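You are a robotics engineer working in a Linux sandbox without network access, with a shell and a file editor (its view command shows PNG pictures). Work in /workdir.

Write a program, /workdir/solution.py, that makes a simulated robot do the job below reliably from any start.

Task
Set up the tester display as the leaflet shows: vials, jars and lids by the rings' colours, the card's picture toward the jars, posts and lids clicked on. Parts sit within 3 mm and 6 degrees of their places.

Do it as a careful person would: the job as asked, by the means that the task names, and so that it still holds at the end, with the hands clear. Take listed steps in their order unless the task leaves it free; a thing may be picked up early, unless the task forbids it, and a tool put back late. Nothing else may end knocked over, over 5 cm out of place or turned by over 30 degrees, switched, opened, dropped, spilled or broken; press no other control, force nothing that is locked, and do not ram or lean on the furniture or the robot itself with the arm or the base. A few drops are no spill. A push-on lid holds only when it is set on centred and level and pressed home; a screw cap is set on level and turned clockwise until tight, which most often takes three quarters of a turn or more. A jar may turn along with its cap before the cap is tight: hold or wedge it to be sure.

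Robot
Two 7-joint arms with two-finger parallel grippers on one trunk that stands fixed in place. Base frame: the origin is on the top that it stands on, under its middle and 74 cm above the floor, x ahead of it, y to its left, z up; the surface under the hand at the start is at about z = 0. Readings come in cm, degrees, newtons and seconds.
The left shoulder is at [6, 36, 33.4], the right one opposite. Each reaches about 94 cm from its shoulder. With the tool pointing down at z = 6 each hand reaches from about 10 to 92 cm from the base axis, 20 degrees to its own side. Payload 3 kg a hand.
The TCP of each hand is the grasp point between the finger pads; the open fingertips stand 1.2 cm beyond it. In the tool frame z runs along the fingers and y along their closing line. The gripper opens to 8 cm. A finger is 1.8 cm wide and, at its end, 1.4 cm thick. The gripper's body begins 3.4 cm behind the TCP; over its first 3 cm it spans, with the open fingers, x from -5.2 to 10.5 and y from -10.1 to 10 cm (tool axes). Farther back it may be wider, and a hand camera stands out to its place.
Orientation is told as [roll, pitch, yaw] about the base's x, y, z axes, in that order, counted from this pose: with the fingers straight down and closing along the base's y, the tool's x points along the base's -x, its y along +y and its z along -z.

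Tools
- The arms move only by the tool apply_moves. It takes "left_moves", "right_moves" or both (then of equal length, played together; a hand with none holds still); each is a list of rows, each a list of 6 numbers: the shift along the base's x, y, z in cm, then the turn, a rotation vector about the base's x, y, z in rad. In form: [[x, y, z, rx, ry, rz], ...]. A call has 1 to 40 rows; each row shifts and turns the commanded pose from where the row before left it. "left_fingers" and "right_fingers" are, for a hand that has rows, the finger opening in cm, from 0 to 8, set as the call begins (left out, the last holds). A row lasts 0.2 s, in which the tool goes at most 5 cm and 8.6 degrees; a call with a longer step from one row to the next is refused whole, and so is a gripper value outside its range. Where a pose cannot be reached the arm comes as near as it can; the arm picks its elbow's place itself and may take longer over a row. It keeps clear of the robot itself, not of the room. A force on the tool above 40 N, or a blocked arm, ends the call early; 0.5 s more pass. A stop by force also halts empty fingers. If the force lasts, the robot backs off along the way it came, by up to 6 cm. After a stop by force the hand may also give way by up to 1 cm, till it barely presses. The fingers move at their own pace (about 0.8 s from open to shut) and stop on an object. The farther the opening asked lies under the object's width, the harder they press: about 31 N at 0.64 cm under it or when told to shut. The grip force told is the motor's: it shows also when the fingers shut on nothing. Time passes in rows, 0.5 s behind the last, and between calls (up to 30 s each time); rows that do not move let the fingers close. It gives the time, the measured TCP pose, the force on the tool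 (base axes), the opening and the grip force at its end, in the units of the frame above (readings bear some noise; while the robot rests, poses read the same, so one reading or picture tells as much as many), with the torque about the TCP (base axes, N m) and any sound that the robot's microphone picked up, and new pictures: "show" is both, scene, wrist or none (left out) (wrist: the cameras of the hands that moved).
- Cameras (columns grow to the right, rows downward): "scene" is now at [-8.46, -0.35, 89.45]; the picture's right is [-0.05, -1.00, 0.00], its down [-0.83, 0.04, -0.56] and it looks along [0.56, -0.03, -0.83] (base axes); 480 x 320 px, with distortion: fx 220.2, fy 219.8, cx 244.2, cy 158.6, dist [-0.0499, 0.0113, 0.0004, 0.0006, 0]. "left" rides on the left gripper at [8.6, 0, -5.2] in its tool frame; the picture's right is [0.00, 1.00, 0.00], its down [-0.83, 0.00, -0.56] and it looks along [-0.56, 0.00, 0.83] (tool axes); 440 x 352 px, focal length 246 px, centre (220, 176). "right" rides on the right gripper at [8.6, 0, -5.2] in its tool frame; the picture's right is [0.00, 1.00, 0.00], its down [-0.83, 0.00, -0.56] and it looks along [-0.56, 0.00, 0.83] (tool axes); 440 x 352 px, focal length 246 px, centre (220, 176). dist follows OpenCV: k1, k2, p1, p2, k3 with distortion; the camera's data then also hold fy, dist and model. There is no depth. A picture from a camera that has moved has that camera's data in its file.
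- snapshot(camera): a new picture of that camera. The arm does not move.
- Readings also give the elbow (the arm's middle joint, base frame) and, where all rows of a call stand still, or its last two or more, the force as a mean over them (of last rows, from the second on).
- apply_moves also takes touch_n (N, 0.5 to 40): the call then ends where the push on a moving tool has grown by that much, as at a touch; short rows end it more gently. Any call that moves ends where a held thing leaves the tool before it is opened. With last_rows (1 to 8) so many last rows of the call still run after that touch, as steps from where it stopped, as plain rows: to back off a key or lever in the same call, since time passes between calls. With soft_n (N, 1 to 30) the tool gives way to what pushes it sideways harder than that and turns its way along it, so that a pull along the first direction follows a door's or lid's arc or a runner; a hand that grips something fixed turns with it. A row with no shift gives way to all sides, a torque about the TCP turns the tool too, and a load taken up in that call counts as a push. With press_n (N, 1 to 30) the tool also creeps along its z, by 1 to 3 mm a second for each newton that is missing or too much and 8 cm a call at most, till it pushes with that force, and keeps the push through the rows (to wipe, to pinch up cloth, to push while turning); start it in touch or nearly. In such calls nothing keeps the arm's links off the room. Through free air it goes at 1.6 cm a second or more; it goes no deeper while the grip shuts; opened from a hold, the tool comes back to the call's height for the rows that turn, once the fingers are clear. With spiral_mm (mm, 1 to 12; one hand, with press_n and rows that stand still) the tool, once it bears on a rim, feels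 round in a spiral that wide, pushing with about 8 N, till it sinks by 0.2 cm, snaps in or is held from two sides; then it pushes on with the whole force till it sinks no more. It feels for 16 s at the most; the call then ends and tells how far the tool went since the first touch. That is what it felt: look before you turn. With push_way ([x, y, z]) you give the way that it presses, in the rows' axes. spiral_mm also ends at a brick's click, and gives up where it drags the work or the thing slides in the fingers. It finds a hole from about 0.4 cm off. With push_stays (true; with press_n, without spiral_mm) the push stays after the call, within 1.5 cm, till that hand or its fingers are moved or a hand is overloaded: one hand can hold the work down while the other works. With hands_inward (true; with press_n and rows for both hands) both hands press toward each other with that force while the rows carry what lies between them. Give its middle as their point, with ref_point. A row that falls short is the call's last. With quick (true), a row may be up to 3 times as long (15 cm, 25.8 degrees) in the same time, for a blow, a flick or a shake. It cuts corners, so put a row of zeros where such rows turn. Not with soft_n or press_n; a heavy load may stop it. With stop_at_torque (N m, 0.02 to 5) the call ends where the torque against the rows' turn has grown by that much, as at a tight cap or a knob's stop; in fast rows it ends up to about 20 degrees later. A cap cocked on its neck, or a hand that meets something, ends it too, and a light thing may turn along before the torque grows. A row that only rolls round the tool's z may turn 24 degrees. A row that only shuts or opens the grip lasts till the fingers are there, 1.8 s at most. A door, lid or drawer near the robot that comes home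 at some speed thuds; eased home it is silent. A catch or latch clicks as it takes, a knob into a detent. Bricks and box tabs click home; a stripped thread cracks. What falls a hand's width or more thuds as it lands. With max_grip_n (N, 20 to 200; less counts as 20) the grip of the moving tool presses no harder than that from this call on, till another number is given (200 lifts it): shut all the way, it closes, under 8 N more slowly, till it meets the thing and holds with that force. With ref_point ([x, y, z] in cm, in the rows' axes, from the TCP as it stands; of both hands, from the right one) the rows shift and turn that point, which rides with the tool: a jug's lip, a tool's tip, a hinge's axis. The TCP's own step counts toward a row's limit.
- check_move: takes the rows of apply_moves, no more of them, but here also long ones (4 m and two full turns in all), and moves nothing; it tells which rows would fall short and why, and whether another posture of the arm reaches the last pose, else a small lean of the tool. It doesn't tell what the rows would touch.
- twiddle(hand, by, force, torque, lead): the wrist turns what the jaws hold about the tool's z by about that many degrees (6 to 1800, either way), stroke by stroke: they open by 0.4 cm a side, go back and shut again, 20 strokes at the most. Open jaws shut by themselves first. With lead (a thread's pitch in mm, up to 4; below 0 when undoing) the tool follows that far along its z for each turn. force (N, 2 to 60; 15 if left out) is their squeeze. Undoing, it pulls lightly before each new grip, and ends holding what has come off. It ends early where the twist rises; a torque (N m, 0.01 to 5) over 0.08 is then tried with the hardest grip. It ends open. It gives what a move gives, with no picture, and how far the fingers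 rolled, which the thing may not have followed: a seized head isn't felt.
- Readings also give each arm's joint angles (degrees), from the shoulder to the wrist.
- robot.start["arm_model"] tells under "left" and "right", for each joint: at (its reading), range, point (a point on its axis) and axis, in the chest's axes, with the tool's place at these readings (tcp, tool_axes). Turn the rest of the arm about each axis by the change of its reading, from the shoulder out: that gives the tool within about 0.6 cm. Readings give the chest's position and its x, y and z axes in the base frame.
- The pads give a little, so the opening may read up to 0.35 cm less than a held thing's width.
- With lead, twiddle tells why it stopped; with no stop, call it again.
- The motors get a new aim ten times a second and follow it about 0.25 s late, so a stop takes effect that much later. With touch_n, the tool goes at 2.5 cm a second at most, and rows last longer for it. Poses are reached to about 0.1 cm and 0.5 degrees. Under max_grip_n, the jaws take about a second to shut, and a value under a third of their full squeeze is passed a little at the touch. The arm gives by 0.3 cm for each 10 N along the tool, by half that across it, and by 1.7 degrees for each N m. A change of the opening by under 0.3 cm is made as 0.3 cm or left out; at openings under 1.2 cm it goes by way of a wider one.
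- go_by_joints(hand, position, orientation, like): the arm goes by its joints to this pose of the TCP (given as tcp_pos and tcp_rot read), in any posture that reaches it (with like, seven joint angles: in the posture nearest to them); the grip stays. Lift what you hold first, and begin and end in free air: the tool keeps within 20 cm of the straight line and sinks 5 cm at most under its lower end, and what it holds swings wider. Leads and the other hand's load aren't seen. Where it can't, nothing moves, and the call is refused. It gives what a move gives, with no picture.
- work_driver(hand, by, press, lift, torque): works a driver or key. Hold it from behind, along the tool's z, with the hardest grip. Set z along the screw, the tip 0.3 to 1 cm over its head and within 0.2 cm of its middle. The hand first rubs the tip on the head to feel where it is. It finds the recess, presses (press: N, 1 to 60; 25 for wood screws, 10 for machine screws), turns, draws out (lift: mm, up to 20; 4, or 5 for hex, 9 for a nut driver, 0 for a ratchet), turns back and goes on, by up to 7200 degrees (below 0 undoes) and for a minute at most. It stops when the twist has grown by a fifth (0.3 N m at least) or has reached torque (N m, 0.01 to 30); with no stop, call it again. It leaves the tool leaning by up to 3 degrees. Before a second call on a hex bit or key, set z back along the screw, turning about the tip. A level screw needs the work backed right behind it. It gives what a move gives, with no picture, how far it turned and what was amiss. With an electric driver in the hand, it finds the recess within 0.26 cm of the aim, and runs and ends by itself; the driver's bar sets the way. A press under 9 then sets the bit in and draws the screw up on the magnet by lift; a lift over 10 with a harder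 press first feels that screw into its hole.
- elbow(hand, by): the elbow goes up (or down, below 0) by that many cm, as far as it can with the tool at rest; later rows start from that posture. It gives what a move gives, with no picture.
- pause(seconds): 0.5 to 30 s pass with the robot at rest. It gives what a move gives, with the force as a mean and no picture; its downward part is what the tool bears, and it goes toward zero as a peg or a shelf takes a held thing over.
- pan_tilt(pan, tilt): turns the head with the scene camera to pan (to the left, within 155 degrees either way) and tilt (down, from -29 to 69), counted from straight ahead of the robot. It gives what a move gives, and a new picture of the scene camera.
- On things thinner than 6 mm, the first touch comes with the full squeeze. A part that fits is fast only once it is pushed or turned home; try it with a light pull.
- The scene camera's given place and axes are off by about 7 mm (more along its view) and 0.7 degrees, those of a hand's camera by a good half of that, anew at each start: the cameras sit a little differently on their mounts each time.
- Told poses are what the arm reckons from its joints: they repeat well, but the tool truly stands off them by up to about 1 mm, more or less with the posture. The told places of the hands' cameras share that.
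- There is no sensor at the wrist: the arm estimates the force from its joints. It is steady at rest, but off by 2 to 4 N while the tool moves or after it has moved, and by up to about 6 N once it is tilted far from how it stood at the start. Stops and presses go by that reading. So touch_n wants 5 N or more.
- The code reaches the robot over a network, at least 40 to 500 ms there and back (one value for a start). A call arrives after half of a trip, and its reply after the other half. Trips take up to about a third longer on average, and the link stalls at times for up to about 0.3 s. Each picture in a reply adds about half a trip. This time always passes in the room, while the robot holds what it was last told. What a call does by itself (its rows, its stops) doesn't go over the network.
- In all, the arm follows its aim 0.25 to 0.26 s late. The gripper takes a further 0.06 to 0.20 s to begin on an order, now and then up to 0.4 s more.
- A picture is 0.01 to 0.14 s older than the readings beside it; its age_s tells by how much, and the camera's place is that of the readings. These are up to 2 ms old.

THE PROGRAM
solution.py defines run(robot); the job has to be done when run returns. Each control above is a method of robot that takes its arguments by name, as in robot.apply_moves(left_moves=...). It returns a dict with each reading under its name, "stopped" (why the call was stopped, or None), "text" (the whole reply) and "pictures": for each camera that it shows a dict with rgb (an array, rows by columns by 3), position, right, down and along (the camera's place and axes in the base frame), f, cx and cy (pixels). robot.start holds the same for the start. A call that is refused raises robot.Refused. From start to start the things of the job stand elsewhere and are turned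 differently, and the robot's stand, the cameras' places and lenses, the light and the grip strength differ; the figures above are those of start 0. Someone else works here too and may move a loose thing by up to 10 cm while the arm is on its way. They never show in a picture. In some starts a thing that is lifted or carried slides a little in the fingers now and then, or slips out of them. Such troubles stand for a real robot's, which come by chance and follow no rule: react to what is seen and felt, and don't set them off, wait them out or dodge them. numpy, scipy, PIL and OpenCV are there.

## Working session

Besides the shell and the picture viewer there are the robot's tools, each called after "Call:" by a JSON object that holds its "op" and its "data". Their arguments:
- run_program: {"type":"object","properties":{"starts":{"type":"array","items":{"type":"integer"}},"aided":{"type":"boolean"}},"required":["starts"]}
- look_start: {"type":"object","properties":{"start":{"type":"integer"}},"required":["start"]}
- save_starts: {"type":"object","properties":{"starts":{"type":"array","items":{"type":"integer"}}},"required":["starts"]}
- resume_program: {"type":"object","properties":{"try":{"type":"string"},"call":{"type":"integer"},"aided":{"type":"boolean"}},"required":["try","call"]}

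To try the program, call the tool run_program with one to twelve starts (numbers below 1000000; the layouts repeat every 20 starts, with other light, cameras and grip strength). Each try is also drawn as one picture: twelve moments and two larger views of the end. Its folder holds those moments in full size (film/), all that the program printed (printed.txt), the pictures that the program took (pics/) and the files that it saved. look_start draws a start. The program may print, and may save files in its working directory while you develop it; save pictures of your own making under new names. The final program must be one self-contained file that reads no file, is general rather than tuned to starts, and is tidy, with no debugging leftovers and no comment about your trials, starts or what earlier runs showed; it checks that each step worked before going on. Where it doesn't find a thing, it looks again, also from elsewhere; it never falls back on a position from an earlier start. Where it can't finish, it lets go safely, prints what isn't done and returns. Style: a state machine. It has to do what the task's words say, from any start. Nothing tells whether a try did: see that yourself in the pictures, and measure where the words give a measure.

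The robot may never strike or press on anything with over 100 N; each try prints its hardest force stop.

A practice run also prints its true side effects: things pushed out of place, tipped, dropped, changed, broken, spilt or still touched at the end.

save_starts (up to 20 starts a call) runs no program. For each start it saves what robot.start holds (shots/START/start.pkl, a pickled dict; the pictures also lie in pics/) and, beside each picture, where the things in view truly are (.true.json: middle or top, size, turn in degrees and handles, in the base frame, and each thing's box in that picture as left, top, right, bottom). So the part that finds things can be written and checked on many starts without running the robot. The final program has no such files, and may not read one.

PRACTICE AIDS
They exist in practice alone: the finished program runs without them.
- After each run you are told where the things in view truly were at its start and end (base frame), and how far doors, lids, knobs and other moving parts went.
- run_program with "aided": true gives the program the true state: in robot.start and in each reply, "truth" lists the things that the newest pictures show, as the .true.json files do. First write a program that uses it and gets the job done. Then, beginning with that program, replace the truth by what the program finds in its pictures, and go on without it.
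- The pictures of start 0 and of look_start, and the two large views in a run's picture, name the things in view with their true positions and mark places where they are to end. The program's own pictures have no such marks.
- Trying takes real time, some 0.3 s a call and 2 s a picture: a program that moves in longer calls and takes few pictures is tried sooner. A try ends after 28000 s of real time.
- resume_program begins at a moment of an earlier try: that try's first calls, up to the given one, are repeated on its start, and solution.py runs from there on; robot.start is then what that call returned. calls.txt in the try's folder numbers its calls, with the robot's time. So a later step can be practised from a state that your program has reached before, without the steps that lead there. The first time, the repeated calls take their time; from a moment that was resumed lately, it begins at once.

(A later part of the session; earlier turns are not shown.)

```bash
cd /workdir; for s in 137 139 142 144; do echo == $s; grep -E "PLANT|detour|TROUBLE" runs/061_start$s/log.txt | cut -c1-260; done; cat dev/tail.py | sed -n 1,169p
```

```text
== 137
[ 57   118s r 133] PLANT teal vial [-19.66   2.27] [(3.14, 90, 90)]
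[280   579s r1194]   detour teal vial 48 spots (50.42,-13.59,1.12) y-66.9 t90.0 20.6s
== 139
[ 62   152s r 164] PLANT teal vial [ 2.78 15.4 ] [(3.14, 90, -90), (3.14, 90, 90)]
[ 93   257s r 702] PLANT post [-14.97  -7.86] [(2.0, 90, 0.0), (2.0, -90, 0.0), (1.5, 70, 0.0), (1.5, -110, 0.0)]
[104   287s r 734] !! TROUBLE carry post the left hand was stopped: stopped in row 31 (left hand): the held thing left the tool; the commanded pose is now the measured one
[166   496s r1002]   detour post 42 spots (67.22,5.90,0.00) y120.0 t0.0 3.8s
[178   554s r1082] !! TROUBLE carry post the right hand does not reach its goal
[194   592s r1143]   detour post 41 spots (65.23,9.19,1.32) y-149.3 t90.0 9.1s
[219   666s r1233]   detour post 22 spots False 3.7s
[219   666s r1233] !! TROUBLE find_stopover post no grip is free and in reach
[230   698s r1258]   detour post 23 spots (66.07,7.52,0.00) y120.0 t0.0 0.8s
[242   739s r1311] !! TROUBLE carry post the right hand does not reach its goal
[259   782s r1374]   detour post 23 spots (35.98,-2.50,0.00) y60.0 t0.0 1.9s
[266   809s r1407] !! TROUBLE approach post it is not where it was
== 142
[ 61   134s r 143] PLANT teal vial [-0.83 17.58] [(3.14, 90, -90), (3.14, 90, 90)]
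[ 95   251s r 727] PLANT post [15.33 -5.06] [(2.0, 90, 0.0), (2.0, -90, 0.0), (1.5, 70, 0.0)]
[151   364s r 864]   detour post 29 spots (56.16,-24.84,1.53) y-179.3 t90.0 5.2s
== 144
[ 57   121s r 131] PLANT purple vial [-1.41 13.9 ] [(3.14, 90, -90)]
[ 90   223s r 708] PLANT post [-8.86 13.54] [(2.0, 90, 0.0), (2.0, -90, 0.0)]
[156   397s r 931]   detour post 13 spots False 0.1s
[156   397s r 932]   detour purple vial 27 spots False 0.3s
[156   397s r 932] !! TROUBLE find_stopover post no grip is free and in reach
[165   414s r 948]   detour post 26 spots False 0.2s
[165   414s r 948]   detour purple vial 41 spots False 0.3s
[165   414s r 948] !! TROUBLE find_stopover post no grip is free and in reach
[174   438s r 979]   detour post 32 spots False 0.0s
[174   438s r 979]   detour purple vial 43 spots False 0.3s
[174   438s r 979] !! TROUBLE find_stopover post no grip is free and in reach
[183   455s r 994]   detour post 30 spots False 0.2s
[183   455s r 995]   detour purple vial 40 spots False 0.3s
[183   455s r 995] !! TROUBLE find_stopover post no grip is free and in reach
[192   478s r1020]   detour post 28 spots False 0.2s
[192   478s r1020]   detour purple vial 37 spots False 0.3s
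[192   478s r1020] !! TROUBLE find_stopover post no grip is free and in reach
[201   497s r1037]   detour post 14 spots False 0.3s
[201   497s r1038]   detour purple vial 26 spots False 0.3s
[201   497s r1038] !! TROUBLE find_stopover post no grip is free and in reach
[210   518s r1065]   detour post 22 spots False 0.1s
[210   518s r1066]   detour purple vial 35 spots False 0.3s
[210   518s r1066] !! TROUBLE find_stopover post no grip is free and in reach
[219   536s r1081]   detour post 24 spots False 0.1s
[219   536s r1081]   detour purple vial 40 spots False 0.3s
[219   536s r1081] !! TROUBLE find_stopover post no grip is free and in reach
[228   562s r1107]   detour post 30 spots False 0.1s
[228   562s r1108]   detour purple vial 41 spots False 0.3s
[228   562s r1108] !! TROUBLE find_stopover post no grip is free and in reach


# ---- development instrumentation (not part of the final program)
import pickle as _pickle, time as _time, os as _os, traceback as _tb, sys as _sys
np.set_printoptions(precision=2, suppress=True, linewidth=220)
_LOG = open('log.txt', 'w'); _T0 = _time.time(); _REC = []; _PIC = [0]; _CALL = [0]; _SIMT = [0.0]
def _log(*a):
    print(f'[{_CALL[0]:3d} {_SIMT[0]:5.0f}s r{_time.time()-_T0:4.0f}]', *a, file=_LOG, flush=True)
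def _ps(p):
    return f'({p[0,3]:.2f},{p[1,3]:.2f},{p[2,3]:.2f}) y{yaw_of(p):.1f} t{tilt_of(p):.1f}'
class _Proxy:
    def __init__(s, r): s._r = r; s.start = r.start; s.Refused = r.Refused
    def __getattr__(s, name):
        f = getattr(s._r, name)
        def call(**k):
            rep = f(**k); _CALL[0] += 1
            if rep.get('t') is not None: _SIMT[0] = rep['t']
            h = k.get('hand') or ('left' if 'left_moves' in k else 'right' if 'right_moves' in k else None)
            if h:
                o = {a: b for a, b in k.items() if 'moves' not in a and a not in ('hand', 'position', 'orientation', 'like')}
                n = len(k.get(h + '_moves', []))
                _log('   ', name[:5], h[0], n, o or '', rep[h+'_tcp_pos'], rep[h+'_tcp_rot'], 'F', rep[h+'_wrist_force'], 'g', rep[h+'_finger_gap'], rep[h+'_finger_force'], 'J', [round(a) for a in rep[h+'_joint angles']], 'ez', rep[h+'_elbow'][2],
                     'STOP ' + str(rep['stopped']) if rep['stopped'] else '', 'HEARD ' + str(rep['heard']) if rep.get('heard') else '')
                if 'out of reach' in rep['text'] or 'spiral_mm' in k: _log('      TEXT', rep['text'][-400:].replace('\n', ' | '))
            for c, p in (rep.get('pictures') or {}).items():
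                _PIC[0] += 1; p['n'] = _PIC[0]; _log('    pic', _PIC[0], c)
            return rep
        return call
_view_init = View.__init__
def _vi(self, picture, gains, mount=None):
    _view_init(self, picture, gains, mount); self.n = picture.get('n'); self.gains = gains; self.mount = mount
View.__init__ = _vi
def _wrap(cls, name, after):
    f = getattr(cls, name)
    def g(self, *a, **k):
        r = f(self, *a, **k); after(self, r, *a, **k); return r
    g.__name__ = name; setattr(cls, name, g)
_JOB = [None]
def _rec(kind, view, thing, m):
    j = _JOB[0]
    _REC.append(dict(kind=kind, n=view.n, cam=j.arm.name if j.arm else None, gains=view.gains, mount=view.mount, thing=str(thing), pose=m.pose, q=m.quality, v=m.in_view, tool=j.arm.pose if j.arm else None, gap=j.arm.gap if j.arm else None, state=j.state_name,
                     target=thing is j.part, others=[(str(t), t.pose) for t in (j.world.plinth, *j.world.parts) if t.score and t is not thing]))
def _am(self, m, view, thing, *a, **k):
    _rec('match', view, thing, m)
    if thing is _JOB[0].part or thing.placed or thing is self.plinth or (m.in_view >= .4 and m.quality < .55):
        _log('  match', view.n, thing, f'q{m.quality:.2f} v{m.in_view:.2f}', _ps(m.pose), 'd', twist_between(thing.pose, m.pose)[:3])
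_wrap(World, 'match', _am)
def _af(self, m, view, thing, *a, **k):
    _rec('find', view, thing, m); _log('  find', view.n, thing, f'q{m.quality:.2f} v{m.in_view:.2f}', _ps(m.pose) if m.score else '')
_wrap(World, 'find', _af)
def _ao(self, r, m):
    j = _JOB[0]
    if j.arm and j.arm.held is self:
        f = np.kron(np.eye(2), j.arm.pose[:3, :3].T); sc = np.array([1, 1, 1, 57.3, 57.3, 57.3]); p0 = j.arm.pose @ j.arm.hold
        _log('  held', self, f'q{m.quality:.2f} v{m.in_view:.2f}', 'meas', f @ twist_between(p0, m.pose) * sc, 'sd', np.sqrt(np.diag(f @ m.covariance @ f.T)) * sc, 'used', f @ twist_between(p0, self.pose) * sc)
        class V: n = _PIC[0]; gains = j.arm.gains; mount = j.arm.mount
        _rec('held', V, self, m)
_wrap(Thing, 'observe', _ao)
_play = Arm.play
def _pl(self, rows, fingers=None, **o):
    aim = self.aim
    for row in rows: aim = nudged(aim, np.array(row))
    rep = _play(self, rows, fingers, **o)
    if not rep['stopped'] and 'press_n' not in o: _ERR.append((_CALL[0], self.name, _JOB[0].state_name, twist_between(aim, self.pose)))
    return rep
Arm.play = _pl; _ERR = []
_calibrate = calibrate
def calibrate(views, shape, guesses):
    mount, pose = _calibrate(views, shape, guesses)
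    ms = [fit(v, shape, v.pose @ inverse(v.told @ mount) @ pose, covariance_of((1, 1, 1, 1.5, 1.5, 3))) for v in views]
    _log('  calib', mount[:3, 3], np.degrees(Rotation.from_matrix(mount[:3, :3]).as_rotvec()), _ps(pose), [round(float(m.quality), 2) for m in ms], views[0].gains)
    for v, m in zip(views, ms): _log('     res', twist_between(m.pose, v.pose @ inverse(v.told @ mount) @ pose) * [1, 1, 1, 57.3, 57.3, 57.3])
    return mount, pose
_plan_transfer = plan_transfer
def plan_transfer(world, arms, thing, *a, **k):
    t = _time.time(); p = _plan_transfer(world, arms, thing, *a, **k)
    _log('  plan', thing, _ps(thing.pose), p and (p.arm.name, tuple(vars(p.grip).values()), round(heading_of(p.pick)), round(heading_of(p.place)), round(p.cost, 2)), f'{_time.time()-t:.1f}s')
    return p
_plan_detour = plan_detour
def plan_detour(world, arms, thing, spots):
    t = _time.time(); p = _plan_detour(world, arms, thing, spots)
    _log('  detour', thing, len(spots), 'spots', p is not None and _ps(p), f'{_time.time()-t:.1f}s'); return p
_STATES = [n for n in 'survey_table calibrate_cameras find_parts choose_part size_up approach grasp carry align insert press release verify recover put_back inspect_display finish set_aside find_stopover draw_back hand_over centre_card'.split() if hasattr(Job, n)]
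class _Stop(BaseException): pass
def _state(name):
    f = getattr(Job, name)
    def g(self):
        self.state_name = name
        extra = f'h{self.part.pose[2,3]-self.part.seat_pose()[2,3]:.2f} off {(self.part.pose[:2,3]-self.part.seat_pose()[:2,3])}' if name in ('press', 'release', 'verify') or (name == 'recover' and self.arm and self.arm.held) else ''
        _log('==', name, self.part, extra)
        if name in ('choose_part', 'recover', 'carry', 'find_parts'):
            r = self.robot; self.robot = None
            for a in self.arms: a.robot = None
            _save(self, name)
            self.robot = r
            for a in self.arms: a.robot = r
        if _STOP(self, name): raise _Stop()
        try: return f(self)
        except Trouble as e:
            _log('!! TROUBLE', name, self.part, e); raise
    g.__name__ = name; setattr(Job, name, g)
class _P(_pickle.Pickler):
    def persistent_id(self, o):
        if isinstance(o, type) and o.__name__ in globals() and globals()[o.__name__] is o: return o.__name__
        if isinstance(o, dict) and o and isinstance(next(iter(o.values())), Outline): return 'dict'
class _U(_pickle.Unpickler):
    def persistent_load(self, k): return {} if k == 'dict' else globals()[k]
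def _save(job, name):
    if name != 'carry':
        with open(f'state_{_CALL[0]:04d}.pkl', 'wb') as f: _P(f).dump((job, name, _CALL[0], _PIC[0]))
for _n in _STATES: _state(_n)
_DROPS = {}; _RNG = np.random.default_rng()
_cross = Job.cross_over
def _ct(self, goal):
    first = self.state_name == 'carry' and self.stopover is None and not getattr(self.part, 'forced', False)
    if first: self.part.forced = True
    if first and self.part.kind in _DROPS and _RNG.random() < _DROPS[self.part.kind][2]:
        arm = self.arm
        height = max(arm.aim[2, 3], plan_route(arm, goal, self.world.bodies(arm.held)))
        path = arm.line(arm.aim, raised(arm.aim, height), 3.0) + arm.line(raised(arm.aim, height), raised(goal, height), 3.0)[1:]
        rows = [twist_between(*p) for p in zip(path, path[1:])]
        k = min(len(rows) - int(_RNG.integers(1, 3)), int(_RNG.integers(*_DROPS[self.part.kind][:2])))
        if k: arm.play(rows[:k])
        arm.play(rows[k:k + 3], fingers=arm.gap + 1.0); arm.play(STILL, fingers=0)
        _log('FORCED DROP', self.part, k, len(rows))
        raise Trouble('practice drop')
    if first and _HIGH and self.part.kind == 'vial': goal = raised(goal, 22)
    if first and _FLIP and self.part.kind == 'jar':
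        arm, part = self.arm, self.part
        arm.hold = arm.hold @ pose_of((0, 0, 3.08), turn('x', 180)); part.pose = arm.pose @ arm.hold
        self.stopover = self.origin[1]; self.locate_held = lambda v: None
        saved = TAKINGS['jar']; TAKINGS['jar'] = Grip(2.68, 3.74)
        try: nxt = self.hand_over()
        finally: TAKINGS['jar'] = saved; del self.locate_held
        _log('FLIP', nxt.__name__)
        if nxt.__name__ != 'carry':
            arm.hold = arm.hold @ pose_of((0, 0, 3.08), turn('x', 180)); part.pose = arm.pose @ arm.hold; self.stopover = None
            return _cross(self, goal)
        self.carry(); part.dropped, part.score = True, 0.0
        raise Trouble('practice flip')
    return _cross(self, goal)
_HIGH = _FLIP = False
Job.cross_over = _ct
_STOP = lambda job, name: False
_RESUME = None
def run(robot):
    r = _Proxy(robot)
    try:
        if _RESUME:
            path = _RESUME if isinstance(_RESUME, str) else _RESUME[min(_RESUME, key=lambda t: abs(t - robot.start['t']))]
            job, name, _CALL[0], _ = _U(open(path, 'rb')).load(); job.robot = r
            for a in job.arms: a.robot = r
            job.arms[1].other, job.arms[0].other = job.arms
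            for t in job.world.parts:
                mk = globals()[t.kind + '_shape']; t.shape = mk(t.colour) if t.colour else mk()
            job.world.plinth.shape = plinth_shape([p.colour for p in job.world.parts if p.kind == 'jar'])
            job.world.fixtures[:3] = [(s, p) for s, (_, p) in zip((SHOULDER, SHOULDER, NECK), job.world.fixtures)]
            job.survey_table = getattr(job, name)
        else:
            job = Job(r)
        _JOB[0] = job; job.run()
    except _Stop: print('stopped early')
    except Exception: _tb.print_exc(file=_LOG); _tb.print_exc(file=_sys.stdout)
    finally:
        j = _JOB[0]
        if j and j.world:
            for t in (j.world.plinth, *j.world.parts): _log('END', t, t.placed, round(t.score, 2), t.pose is not None and (t.middle, _ps(t.pose)))
        _pickle.dump(_REC, open('rec.pkl', 'wb')); _pickle.dump(_ERR, open('err.pkl', 'wb')); _LOG.flush()
        print(f'calls {_CALL[0]} pics {_PIC[0]} sim {_SIMT[0]:.0f}s real {_time.time()-_T0:.0f}s')
```

View /workdir/runs/061_start139/film.png

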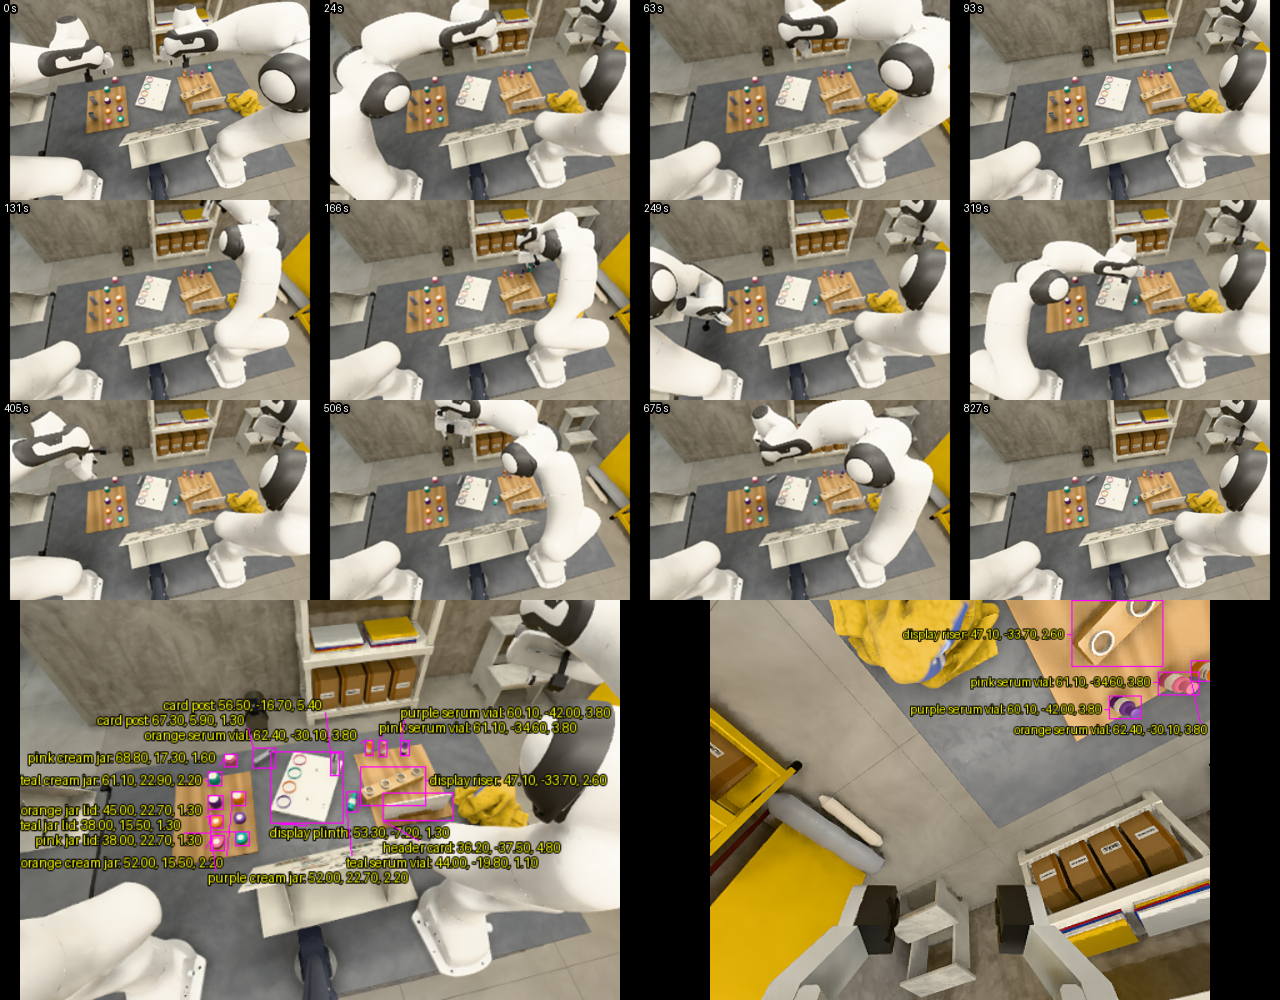

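```bash
cd /workdir; awk '/^\[(10[0-9]|16[6-9]|17[0-9]|18[0-9]) /' runs/061_start139/log.txt | grep -v "  match" | cut -c1-330 | tail -90
```

```text
[166   496s r1001]   plan post (60.95,2.58,1.32) y-82.1 t89.9 None 0.0s
[166   496s r1001]   plan post (60.95,2.58,1.32) y-82.1 t89.9 None 0.0s
[166   496s r1001]   plan post (60.95,2.58,1.32) y-82.1 t89.9 None 0.0s
[166   496s r1001]   plan post (60.95,2.58,1.32) y-82.1 t89.9 None 0.0s
[166   496s r1001]   plan post (60.95,2.58,1.32) y-82.1 t89.9 None 0.0s
[166   496s r1001]   plan post (60.95,2.58,1.32) y-82.1 t89.9 None 0.0s
[166   496s r1001]   plan post (60.95,2.58,1.32) y-82.1 t89.9 None 0.0s
[166   496s r1001]   plan post (60.95,2.58,1.32) y-82.1 t89.9 None 0.0s
[166   496s r1001]   plan post (60.95,2.58,1.32) y-82.1 t89.9 None 0.0s
[166   496s r1001]   plan post (60.95,2.58,1.32) y-82.1 t89.9 None 0.0s
[166   496s r1001]   plan post (60.95,2.58,1.32) y-82.1 t89.9 None 0.0s
[166   496s r1001]   plan post (60.95,2.58,1.32) y-82.1 t89.9 None 0.0s
[166   496s r1001]   plan post (60.95,2.58,1.32) y-82.1 t89.9 None 0.0s
[166   496s r1001]   plan post (60.95,2.58,1.32) y-82.1 t89.9 None 0.0s
[166   496s r1001]   plan post (60.95,2.58,1.32) y-82.1 t89.9 None 0.0s
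[166   496s r1001]   plan post (60.95,2.58,1.32) y-82.1 t89.9 None 0.0s
[166   496s r1001]   plan post (60.95,2.58,1.32) y-82.1 t89.9 None 0.0s
[166   496s r1001]   plan post (60.95,2.58,1.32) y-82.1 t89.9 None 0.0s
[166   496s r1001]   plan post (60.95,2.58,1.32) y-82.1 t89.9 None 0.0s
[166   496s r1001]   plan post (60.95,2.58,1.32) y-82.1 t89.9 None 0.0s
[166   496s r1001]   plan post (60.95,2.58,1.32) y-82.1 t89.9 None 0.0s
[166   496s r1001]   plan post (60.95,2.58,1.32) y-82.1 t89.9 None 0.0s
[166   496s r1001]   plan post (60.95,2.58,1.32) y-82.1 t89.9 None 0.0s
[166   496s r1001]   plan post (60.95,2.58,1.32) y-82.1 t89.9 None 0.0s
[166   496s r1001]   plan post (60.95,2.58,1.32) y-82.1 t89.9 ('right', (6.0, 1.8, 0.0, 0.0, 0.0, 0.0, 0.0, 0.0), 180, -25, np.float64(1.23)) 0.0s
[166   496s r1001]   plan post (60.95,2.58,1.32) y-82.1 t89.9 ('right', (6.0, 1.8, 0.0, 0.0, 0.0, 0.0, 0.0, 0.0), 30, -25, np.float64(1.35)) 0.0s
[166   496s r1001]   plan post (60.95,2.58,1.32) y-82.1 t89.9 ('right', (6.0, 1.8, 0.0, 0.0, 0.0, 0.0, 0.0, 0.0), 60, -25, np.float64(0.97)) 0.0s
[166   496s r1001]   plan post (60.95,2.58,1.32) y-82.1 t89.9 ('right', (6.0, 2.6, 0.0, 90, 0.0, 0.0, 0.4, 0.0), 180, 65, np.float64(1.43)) 0.0s
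[166   496s r1001]   plan post (60.95,2.58,1.32) y-82.1 t89.9 ('left', (6.0, 2.6, 0.0, 90, 0.0, 0.0, 0.4, 0.0), -150, -115, np.float64(1.56)) 0.0s
[166   496s r1001]   plan post (60.95,2.58,1.32) y-82.1 t89.9 ('right', (6.0, 1.8, 0.0, 0.0, 0.0, 0.0, 0.0, 0.0), -30, -25, np.float64(0.77)) 0.0s
[166   496s r1001]   plan post (60.95,2.58,1.32) y-82.1 t89.9 ('right', (6.0, 1.8, 0.0, 0.0, 0.0, 0.0, 0.0, 0.0), 180, -25, np.float64(1.23)) 0.0s
[166   496s r1001]   plan post (60.95,2.58,1.32) y-82.1 t89.9 ('right', (6.0, 1.8, 0.0, 0.0, 0.0, 0.0, 0.0, 0.0), 30, -25, np.float64(1.35)) 0.0s
[166   496s r1001]   plan post (60.95,2.58,1.32) y-82.1 t89.9 ('right', (6.0, 1.8, 0.0, 0.0, 0.0, 0.0, 0.0, 0.0), 60, -25, np.float64(0.97)) 0.0s
[166   496s r1001]   plan post (60.95,2.58,1.32) y-82.1 t89.9 ('right', (6.0, 2.6, 0.0, 90, 0.0, 0.0, 0.4, 0.0), 180, 65, np.float64(1.43)) 0.0s
[166   496s r1002]   plan post (60.95,2.58,1.32) y-82.1 t89.9 ('left', (6.0, 2.6, 0.0, 90, 0.0, 0.0, 0.4, 0.0), -150, -115, np.float64(1.56)) 0.0s
[166   496s r1002]   plan post (60.95,2.58,1.32) y-82.1 t89.9 ('right', (6.0, 1.8, 0.0, 0.0, 0.0, 0.0, 0.0, 0.0), -30, -25, np.float64(0.77)) 0.0s
[166   496s r1002]   plan post (60.95,2.58,1.32) y-82.1 t89.9 None 0.0s
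[166   496s r1002]   plan post (60.95,2.58,1.32) y-82.1 t89.9 None 0.0s
[166   496s r1002]   plan post (60.95,2.58,1.32) y-82.1 t89.9 None 0.0s
[166   496s r1002]   plan post (60.95,2.58,1.32) y-82.1 t89.9 None 0.0s
[166   496s r1002]   plan post (60.95,2.58,1.32) y-82.1 t89.9 None 0.0s
[166   496s r1002]   plan post (60.95,2.58,1.32) y-82.1 t89.9 None 0.0s
[166   496s r1002]   plan post (60.95,2.58,1.32) y-82.1 t89.9 None 0.0s
[166   496s r1002]   plan post (60.95,2.58,1.32) y-82.1 t89.9 None 0.0s
[166   496s r1002]   plan post (60.95,2.58,1.32) y-82.1 t89.9 None 0.0s
[166   496s r1002]   plan post (60.95,2.58,1.32) y-82.1 t89.9 None 0.0s
[166   496s r1002]   plan post (60.95,2.58,1.32) y-82.1 t89.9 ('left', (6.0, 1.8, 0, 0, -70, 0.35, 1.1, 0.0), 150, 90, np.float64(6.51)) 0.1s
[166   496s r1002]   plan post (60.95,2.58,1.32) y-82.1 t89.9 ('left', (6.0, 1.8, 0, 0, -70, 0.35, 1.1, 0.0), 150, 90, np.float64(6.51)) 0.1s
[166   496s r1002]   plan post (60.95,2.58,1.32) y-82.1 t89.9 ('right', (6.0, 1.8, 0, 0, -70, 0.35, 1.1, 0.0), 150, -60, np.float64(6.07)) 0.0s
[166   496s r1002]   plan post (60.95,2.58,1.32) y-82.1 t89.9 ('right', (6.0, 1.8, 0, 0, -70, 0.35, 1.1, 0.0), 150, -60, np.float64(6.07)) 0.0s
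[166   496s r1002]   detour post 42 spots (67.22,5.90,0.00) y120.0 t0.0 3.8s
[166   496s r1002] == approach post 
[166   496s r1002]   plan post (60.95,2.58,1.32) y-82.1 t89.9 ('right', (6.0, 1.8, 0, 0, -70, 0.35, 1.1, 0.0), 150, -60, np.float64(6.13)) 0.1s
[167   502s r1006]     apply r 2  [55.68, -6.01, 34.02] [-0.2, 18.0, 59.7] F [0.2, 1.0, -1.0] g 7.98 0.0 J [32, 16, 2, 95, -8, 86, -24] ez 61.69  
[168   506s r1009]     go_by r 0  [66.21, -0.37, 33.9] [0.0, -19.9, 150.7] F [0.7, 0.6, 0.7] g 7.98 0.1 J [24, 38, 2, 62, 15, 92, -125] ez 53.29  
[169   508s r1011]     apply r 6 {'right_fingers': 8.0} [66.23, -0.36, 12.7] [0.0, -19.9, 150.6] F [0.0, -0.5, 0.4] g 7.98 0.1 J [25, 47, 2, 77, 16, 68, -132] ez 48.8  
[170   508s r1012]     pic 36 right
[170   508s r1024]   find 36 post q0.67 v1.00 (61.03,2.50,1.33) y-151.3 t90.3
[170   508s r1024]   plan post (60.97,2.55,1.28) y-146.6 t90.2 ('right', (6.0, 1.8, 0, 0, -70, 0.35, 1.1, 0.0), 150, -60, np.float64(6.23)) 0.1s
[171   523s r1035]     apply r 6 {'right_fingers': 2.4} [66.2, -0.43, 4.76] [0.2, -20.0, 150.1] F [1.0, 0.3, 0.0] g 2.38 0.0 J [24, 55, 3, 75, 16, 62, -132] ez 44.81  
[172   523s r1035]     pic 37 right
[172   523s r1053]   find 37 post q0.00 v0.00 
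[172   523s r1053] == grasp post 
[173   543s r1066]     apply r 7 {'touch_n': 9} [66.16, -0.47, 1.63] [0.3, -20.0, 150.1] F [0.7, 1.6, 1.4] g 2.38 0.0 J [24, 59, 4, 74, 16, 60, -133] ez 42.91  
[174   544s r1067]     apply r 1 {'right_fingers': 0.0} [66.15, -0.47, 1.63] [0.3, -20.0, 150.6] F [0.4, 1.3, 1.1] g 1.79 36.3 J [24, 59, 4, 74, 15, 60, -133] ez 42.8  
[175   546s r1070]     apply r 4  [66.15, -0.48, 4.56] [0.3, -20.0, 150.5] F [1.2, 0.3, -0.4] g 1.79 35.9 J [25, 55, 2, 75, 17, 62, -133] ez 44.71  
[175   546s r1070] == carry post 
[176   547s r1072]     apply r 3  [66.14, -0.51, 11.19] [0.4, -20.1, 150.5] F [1.2, 1.3, -0.9] g 1.79 36.2 J [25, 48, 2, 77, 16, 67, -132] ez 48.2  
[177   552s r1081]     apply r 38  [66.51, 2.42, 11.23] [0.4, 24.3, 47.2] F [-0.2, 1.6, -1.1] g 1.79 36.4 J [39, 75, -18, 29, 12, 101, -17] ez 34.1  
[177   552s r1081]       TEXT .3, 74.9, -18.4, 28.7, 11.6, 101.1, -16.7] | right_elbow: [32.82, -17.41, 34.1] | right hand out of reach, approached as far as the arm can: row 20 (row 20: the arm is stretched; short by 0.3 cm and 5.0 degrees) | right joints allow a turn about the tool's z of: [140.0, -200.0] | chest position: [0.
[178   554s r1082]     apply r 20  [66.44, 2.44, 11.2] [0.4, 24.3, 46.7] F [-0.3, 1.5, -1.3] g 1.79 36.2 J [40, 74, -18, 30, 12, 101, -16] ez 34.31  
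[178   554s r1082]       TEXT 9.5, 74.5, -18.4, 29.6, 11.7, 100.8, -16.3] | right_elbow: [32.79, -17.29, 34.31] | right hand out of reach, approached as far as the arm can: row 1 (row 1: the arm is stretched; short by 0.2 cm and 5.0 degrees) | right joints allow a turn about the tool's z of: [140.0, -200.0] | chest position: [0.
[178   554s r1082] !! TROUBLE carry post the right hand does not reach its goal
[178   554s r1082] == recover post h5.35 off [25.32 15.97]
[179   555s r1084]     apply r 1  [66.45, 2.43, 11.2] [0.4, 24.3, 46.7] F [-0.2, 1.4, -1.3] g 1.79 36.0 J [40, 74, -18, 30, 12, 101, -16] ez 34.31  
[179   555s r1084] == draw_back post 
[180   557s r1088]     apply r 8  [65.02, 1.53, 18.95] [0.3, 24.3, 46.7] F [0.3, 1.5, -0.9] g 1.79 36.1 J [42, 58, -16, 48, 7, 98, -17] ez 43.4  
[181   557s r1089]     pic 38 right
[181   557s r1091] == put_back post 
[182   565s r1103]     apply r 19  [66.14, -0.56, 11.08] [0.3, -19.7, 150.5] F [1.2, -0.2, 1.1] g 1.79 35.8 J [18, 49, 11, 78, 8, 66, -128] ez 48.09  
[183   568s r1107]     apply r 10 {'touch_n': 15} [66.18, -0.56, 6.06] [0.3, -19.7, 150.4] F [-0.3, -0.3, 0.8] g 1.79 36.1 J [19, 54, 11, 76, 8, 62, -129] ez 45.51  
[184   574s r1116]     apply r 23 {'touch_n': 7.0} [66.19, -0.54, 1.6] [0.2, -19.8, 150.5] F [0.5, -0.8, 1.6] g 1.79 35.7 J [19, 59, 12, 74, 7, 59, -129] ez 42.72 STOP stopped in row 22 (right hand): the force on the tool changed by as much as was asked; the commanded pose now lies on the row's line, as far along as the tool got
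[185   575s r1118]     apply r 1 {'right_fingers': 2.4} [66.19, -0.55, 1.6] [0.2, -19.9, 150.5] F [0.6, -0.5, 0.6] g 2.41 0.0 J [19, 59, 12, 74, 7, 59, -129] ez 42.72  
[186   577s r1119]     apply r 4  [66.18, -0.55, 9.59] [0.2, -19.8, 150.5] F [-0.2, 1.0, -0.5] g 2.41 0.0 J [17, 50, 13, 77, 7, 64, -128] ez 47.3  
[186   577s r1119] == choose_part post 
[186   577s r1119]   plan post (60.95,2.45,1.32) y32.3 t90.2 None 0.1s
[186   577s r1119] == size_up post 
[187   580s r1121]     apply r 7  [66.2, -0.53, 34.08] [0.2, -19.8, 150.5] F [1.2, 0.8, -0.7] g 2.41 0.1 J [16, 38, 16, 62, 7, 91, -122] ez 53.19  
[188   583s r1124]     go_by r 0  [60.93, -5.9, 34.0] [0.0, -8.1, 60.6] F [0.2, -0.1, 0.2] g 2.41 0.0 J [24, 10, 4, 107, 4, 57, -35] ez 63.19  
[189   584s r1125]     apply r 4 {'right_fingers': 8.0} [60.97, -5.84, 18.88] [-0.1, -8.2, 60.7] F [0.6, -0.5, -0.1] g 7.95 0.0 J [27, 20, 1, 115, 6, 38, -38] ez 60.07  
```

```bash
cd /workdir; cat dev/p4_arm.py
```

```text
# ------------------------------------------------------------------------------------- arms

FLYING_HEIGHT = 34.0                # above everything on the table
PARTS_HEIGHT = 19.0                 # above the parts and the display
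STILL = np.zeros((1, 6))


class Trouble(Exception):
    """A step did not work out."""


def heading_of(tool):
    return float(np.degrees(np.arctan2(-tool[0, 1], tool[1, 1])))


def apart(tool, other):
    """How far two tool poses lie apart, a turn counting as it does 10 cm off its axis."""
    twist = twist_between(tool, other)
    return np.linalg.norm(twist[:3]) + 10 * np.linalg.norm(twist[3:])


def backed_off(tool, distance):
    return shifted(tool, -distance * tool[:3, 2])


class Arm:
    """One arm: its kinematics, its latest readings and its plain moves."""

    def __init__(self, robot, name):
        self.robot, self.name = robot, name
        model = robot.start["arm_model"][name]
        chest = pose_of(robot.start["chest position"], np.array(robot.start["chest axes"]).T)
        self.zero, self.limits = np.array(model["at"]), np.array(model["range"])
        self.axes, self.points = unit(model["axis"]) @ chest[:3, :3].T, apply(chest, model["point"])
        self.tool = chest @ pose_of(model["tcp"], Rotation.from_matrix(np.array(model["tool_axes"]).T).as_matrix())
        self.shoulder = self.points[1]
        self.gains, self.mount = np.ones(3), np.eye(4)
        self.other = None
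        self.held = self.hold = None        # the thing in the fingers, and its pose in the tool's frame
        self.parked = self.heard_click = False
        self.read(robot.start)
        self.aim = self.pose                # the commanded pose, which the tool follows within a dead band

    def read(self, reply):
        def reading(key):
            return np.array(reply[f"{self.name}_{key}"], float)

        self.pose = pose_of(reading("tcp_pos"), turn("xyz", reading("tcp_rot")) @ TOOL_DOWN)
        self.joints, self.gap = reading("joint angles"), float(reading("finger_gap"))
        self.heard_click |= any(sound in str(reply.get("heard")) for sound in ("snap", "click"))
        if self.held:
            self.held.pose = self.pose @ self.hold
        return reply

    def forward(self, joints):
        """The tool's pose at these joint angles, and each joint's axis and a point on it."""
        moved, axes, points = np.eye(4), [], []
        for axis, point, angle in zip(self.axes, self.points, np.radians(joints - self.zero)):
            axes.append(moved[:3, :3] @ axis)
            points.append(apply(moved, point))
            spin = cv2.Rodrigues(axis * angle)[0]
            moved = moved @ pose_of(point - spin @ point, spin)
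        return moved @ self.tool, np.array(axes), np.array(points)

    def bearing_of(self, tool):
        wrist = apply(tool, (0, 0, -20)) - self.shoulder
        return float(np.degrees(np.arctan2(wrist[1], wrist[0])))

    def solve(self, goal):
        """The joint angles that reach a tool pose with the elbow up, or None."""
        joints = np.array([self.bearing_of(goal) * self.axes[0, 2], 15, 0, 115, 0, 55, 0])
        joints[6] = (heading_of(goal) - heading_of(self.forward(joints)[0])) * np.sign(self.axes[6, 2])
        moving = [0, 1, 3, 4, 5, 6]
        for _ in range(20):
            tool, axes, points = self.forward(joints)
            error = twist_between(tool, goal) * [1, 1, 1, 30, 30, 30]
            if np.abs(error).max() < 0.1:
                joints[6] = wrap(joints[6] - self.limits[6].mean()) + self.limits[6].mean()
                return joints if self.leeway(joints) > 0 else None
            jacobian = np.hstack([np.cross(axes, tool[:3, 3] - points), 30 * axes])[moving].T
            step = np.linalg.solve(jacobian.T @ jacobian + np.eye(6), jacobian.T @ error)
            joints[moving] += np.degrees(step) / max(1.0, np.abs(step).max() / 0.5)
        return None

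    def leeway(self, joints):
        """By how many degrees a posture stays off the joints' limits, the stretched arm and the overturned wrist."""
        return min((joints - self.limits[:, 0]).min() - 3, (self.limits[:, 1] - joints).min() - 3,
                   joints[3] - 35, 122 - abs(joints[4]))

    def swing(self, start, goal):
        """The change of heading from the tool's present pose to a goal that keeps the wrist in range."""
        change, joints = wrap(heading_of(goal) - heading_of(start)), self.solve(goal)
        if joints is None:
            return change
        likely = self.bearing_of(goal) - self.bearing_of(start) + (joints[6] - self.joints[6]) * np.sign(self.axes[6, 2])
        return likely + wrap(change - likely)

    def line(self, start, goal, step=4.0, angle=8.0):
        """Tool poses from `start` to `goal`, at most `step` cm and `angle` degrees apart."""
        swing = self.swing(start, goal)
        rest = twist_between(start, pose_of(goal[:3, 3], turn("z", -swing) @ goal[:3, :3]))
        count = int(max(np.linalg.norm(rest[:3]) / step, (abs(swing) + np.degrees(np.linalg.norm(rest[3:]))) / angle)) + 1
        return [nudged(nudged(start, share * rest), [0, 0, 0, 0, 0, share * np.radians(swing)])
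                for share in np.linspace(0, 1, count + 1)]

    def play(self, rows, fingers=None, **options):
        if fingers is not None:
            options[f"{self.name}_fingers"] = float(np.clip(fingers, 0, 8))
        self.parked = False
        for first in range(0, len(rows), 40):
            batch = np.array(rows[first:first + 40])
            reply = self.read(self.robot.apply_moves(**{f"{self.name}_moves": batch.tolist()}, **options))
            for row in batch:
                self.aim = nudged(self.aim, row)
            if reply["stopped"] or "press_n" in options or self.miss(self.aim) > 0.5:
                self.aim = self.pose
                break
        return reply

    def steer(self, goal, step=4.0, **options):
        poses = self.line(self.aim, goal, step)
        return self.play([twist_between(*pair) for pair in zip(poses, poses[1:])], **options)

    def miss(self, goal):
        return apart(self.pose, goal)

    def glide(self, goal, step=4.0, **options):
        """Goes straight to a pose through free air."""
        for _ in range(2):
            reply = self.steer(goal, step, **options)
            if reply["stopped"]:
                raise Trouble(f"the {self.name} hand was stopped: {reply['stopped']}")
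            if self.miss(goal) < 0.5:
                return
        raise Trouble(f"the {self.name} hand does not reach its goal")

    def rise(self, height, step=4.0):
        """Goes up to a height, straight for as long as it is among the parts."""
        if self.pose[2, 3] < height - 0.5:
            goal = self.within_reach(self.aim, height)
            if self.pose[2, 3] < PARTS_HEIGHT < height and self.miss(raised(goal, self.pose[2, 3])) > 1.0:
                self.glide(self.within_reach(self.aim, PARTS_HEIGHT), step)
            self.glide(goal, step)

    def within_reach(self, tool, height):
        """The tool pose at another height, drawn off the other shoulder and into the arm's range if need be."""
        away = (tool[:3, 3] - self.shoulder * [1, -1, 1]) * [1, 1, 0]
        tool = shifted(raised(tool, height), (height > PARTS_HEIGHT) * max(0.0, 28 - np.linalg.norm(away)) * unit(away))
        outward = (tool[:3, 3] - self.shoulder) * [1, 1, 0]
        poses = [shifted(tool, share * (55 * unit(outward) - outward)) for share in np.linspace(0, 0.6, 7)]
        return next((pose for pose in poses if self.solve(pose) is not None), tool)

    def go_by_joints(self, goal, joints):
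        orientation = Rotation.from_matrix(goal[:3, :3] @ TOOL_DOWN).as_euler("xyz", degrees=True)
        self.read(self.robot.go_by_joints(hand=self.name, position=goal[:3, 3].tolist(),
                                          orientation=orientation.tolist(), like=joints.tolist()))
        self.aim, self.parked = goal if self.miss(goal) < 0.5 else self.pose, False

    def fly(self, goal):
        """Takes the empty hand over everything to above a goal, and the elbow up; a refused swing goes in two."""
        self.rise(FLYING_HEIGHT)
        for spin in np.radians([0, 15, -15]):       # the wrist's range ends a little differently up there
            above = self.within_reach(nudged(goal, [0, 0, 0, 0, 0, spin]), max(FLYING_HEIGHT, goal[2, 3]))
            joints = self.solve(above)
            if joints is not None:
                break
        else:
            raise Trouble(f"the {self.name} hand has no posture for its goal")
        try:
            self.go_by_joints(above, joints)
        except self.robot.Refused:
            halfway = (self.joints + joints) / 2
            self.go_by_joints(self.within_reach(self.forward(halfway)[0], FLYING_HEIGHT + 4), halfway)
            self.glide(above)

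    def park(self):
        """Swings the arm out to its own side."""
        if not self.parked:
            bearing = 35 * np.sign(self.shoulder[1])
            place = self.shoulder * [1, 1, 0] + turn("z", bearing) @ [44, 0, 42]
            self.fly(pose_of(place, tool_axes(bearing)))
            self.parked = True

    def open_to(self, opening):
        for _ in range(3):      # a stop by force halts the fingers
            if not self.play(STILL, fingers=opening)["stopped"]:
                break

    def shut_on(self, width):
        """Shuts the fingers; tells whether they press on something of that width."""
        reply = self.play(STILL, fingers=0)
        return not reply["stopped"] and reply[f"{self.name}_finger_force"] > 8 and abs(self.gap - width) < min(0.45, width / 2)

    def touch_down(self, goal, newtons=7.0, step=0.25):
        """Goes toward a pose until it touches something; tells whether it did."""
        return bool(self.steer(goal, step, touch_n=newtons)["stopped"])

    def lower(self, goal):
        """Goes down to a pose through air that should be free, ready to stop at a touch."""
        self.glide(goal, step=0.5, touch_n=15)

    def press(self, newtons, seconds, **options):
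        """Keeps up a downward push of that strength."""
        self.play(STILL.repeat(round(5 * seconds), axis=0), press_n=newtons, push_way=[0, 0, -1], **options)

    def picture(self):
        return self.robot.snapshot(camera=self.name)["pictures"][self.name]

    def view(self, picture=None):
        view = View(picture or self.picture(), self.gains, self.mount)
        view.blockers = [(fingers_shape(self.gap), self.pose)]
        return view
```

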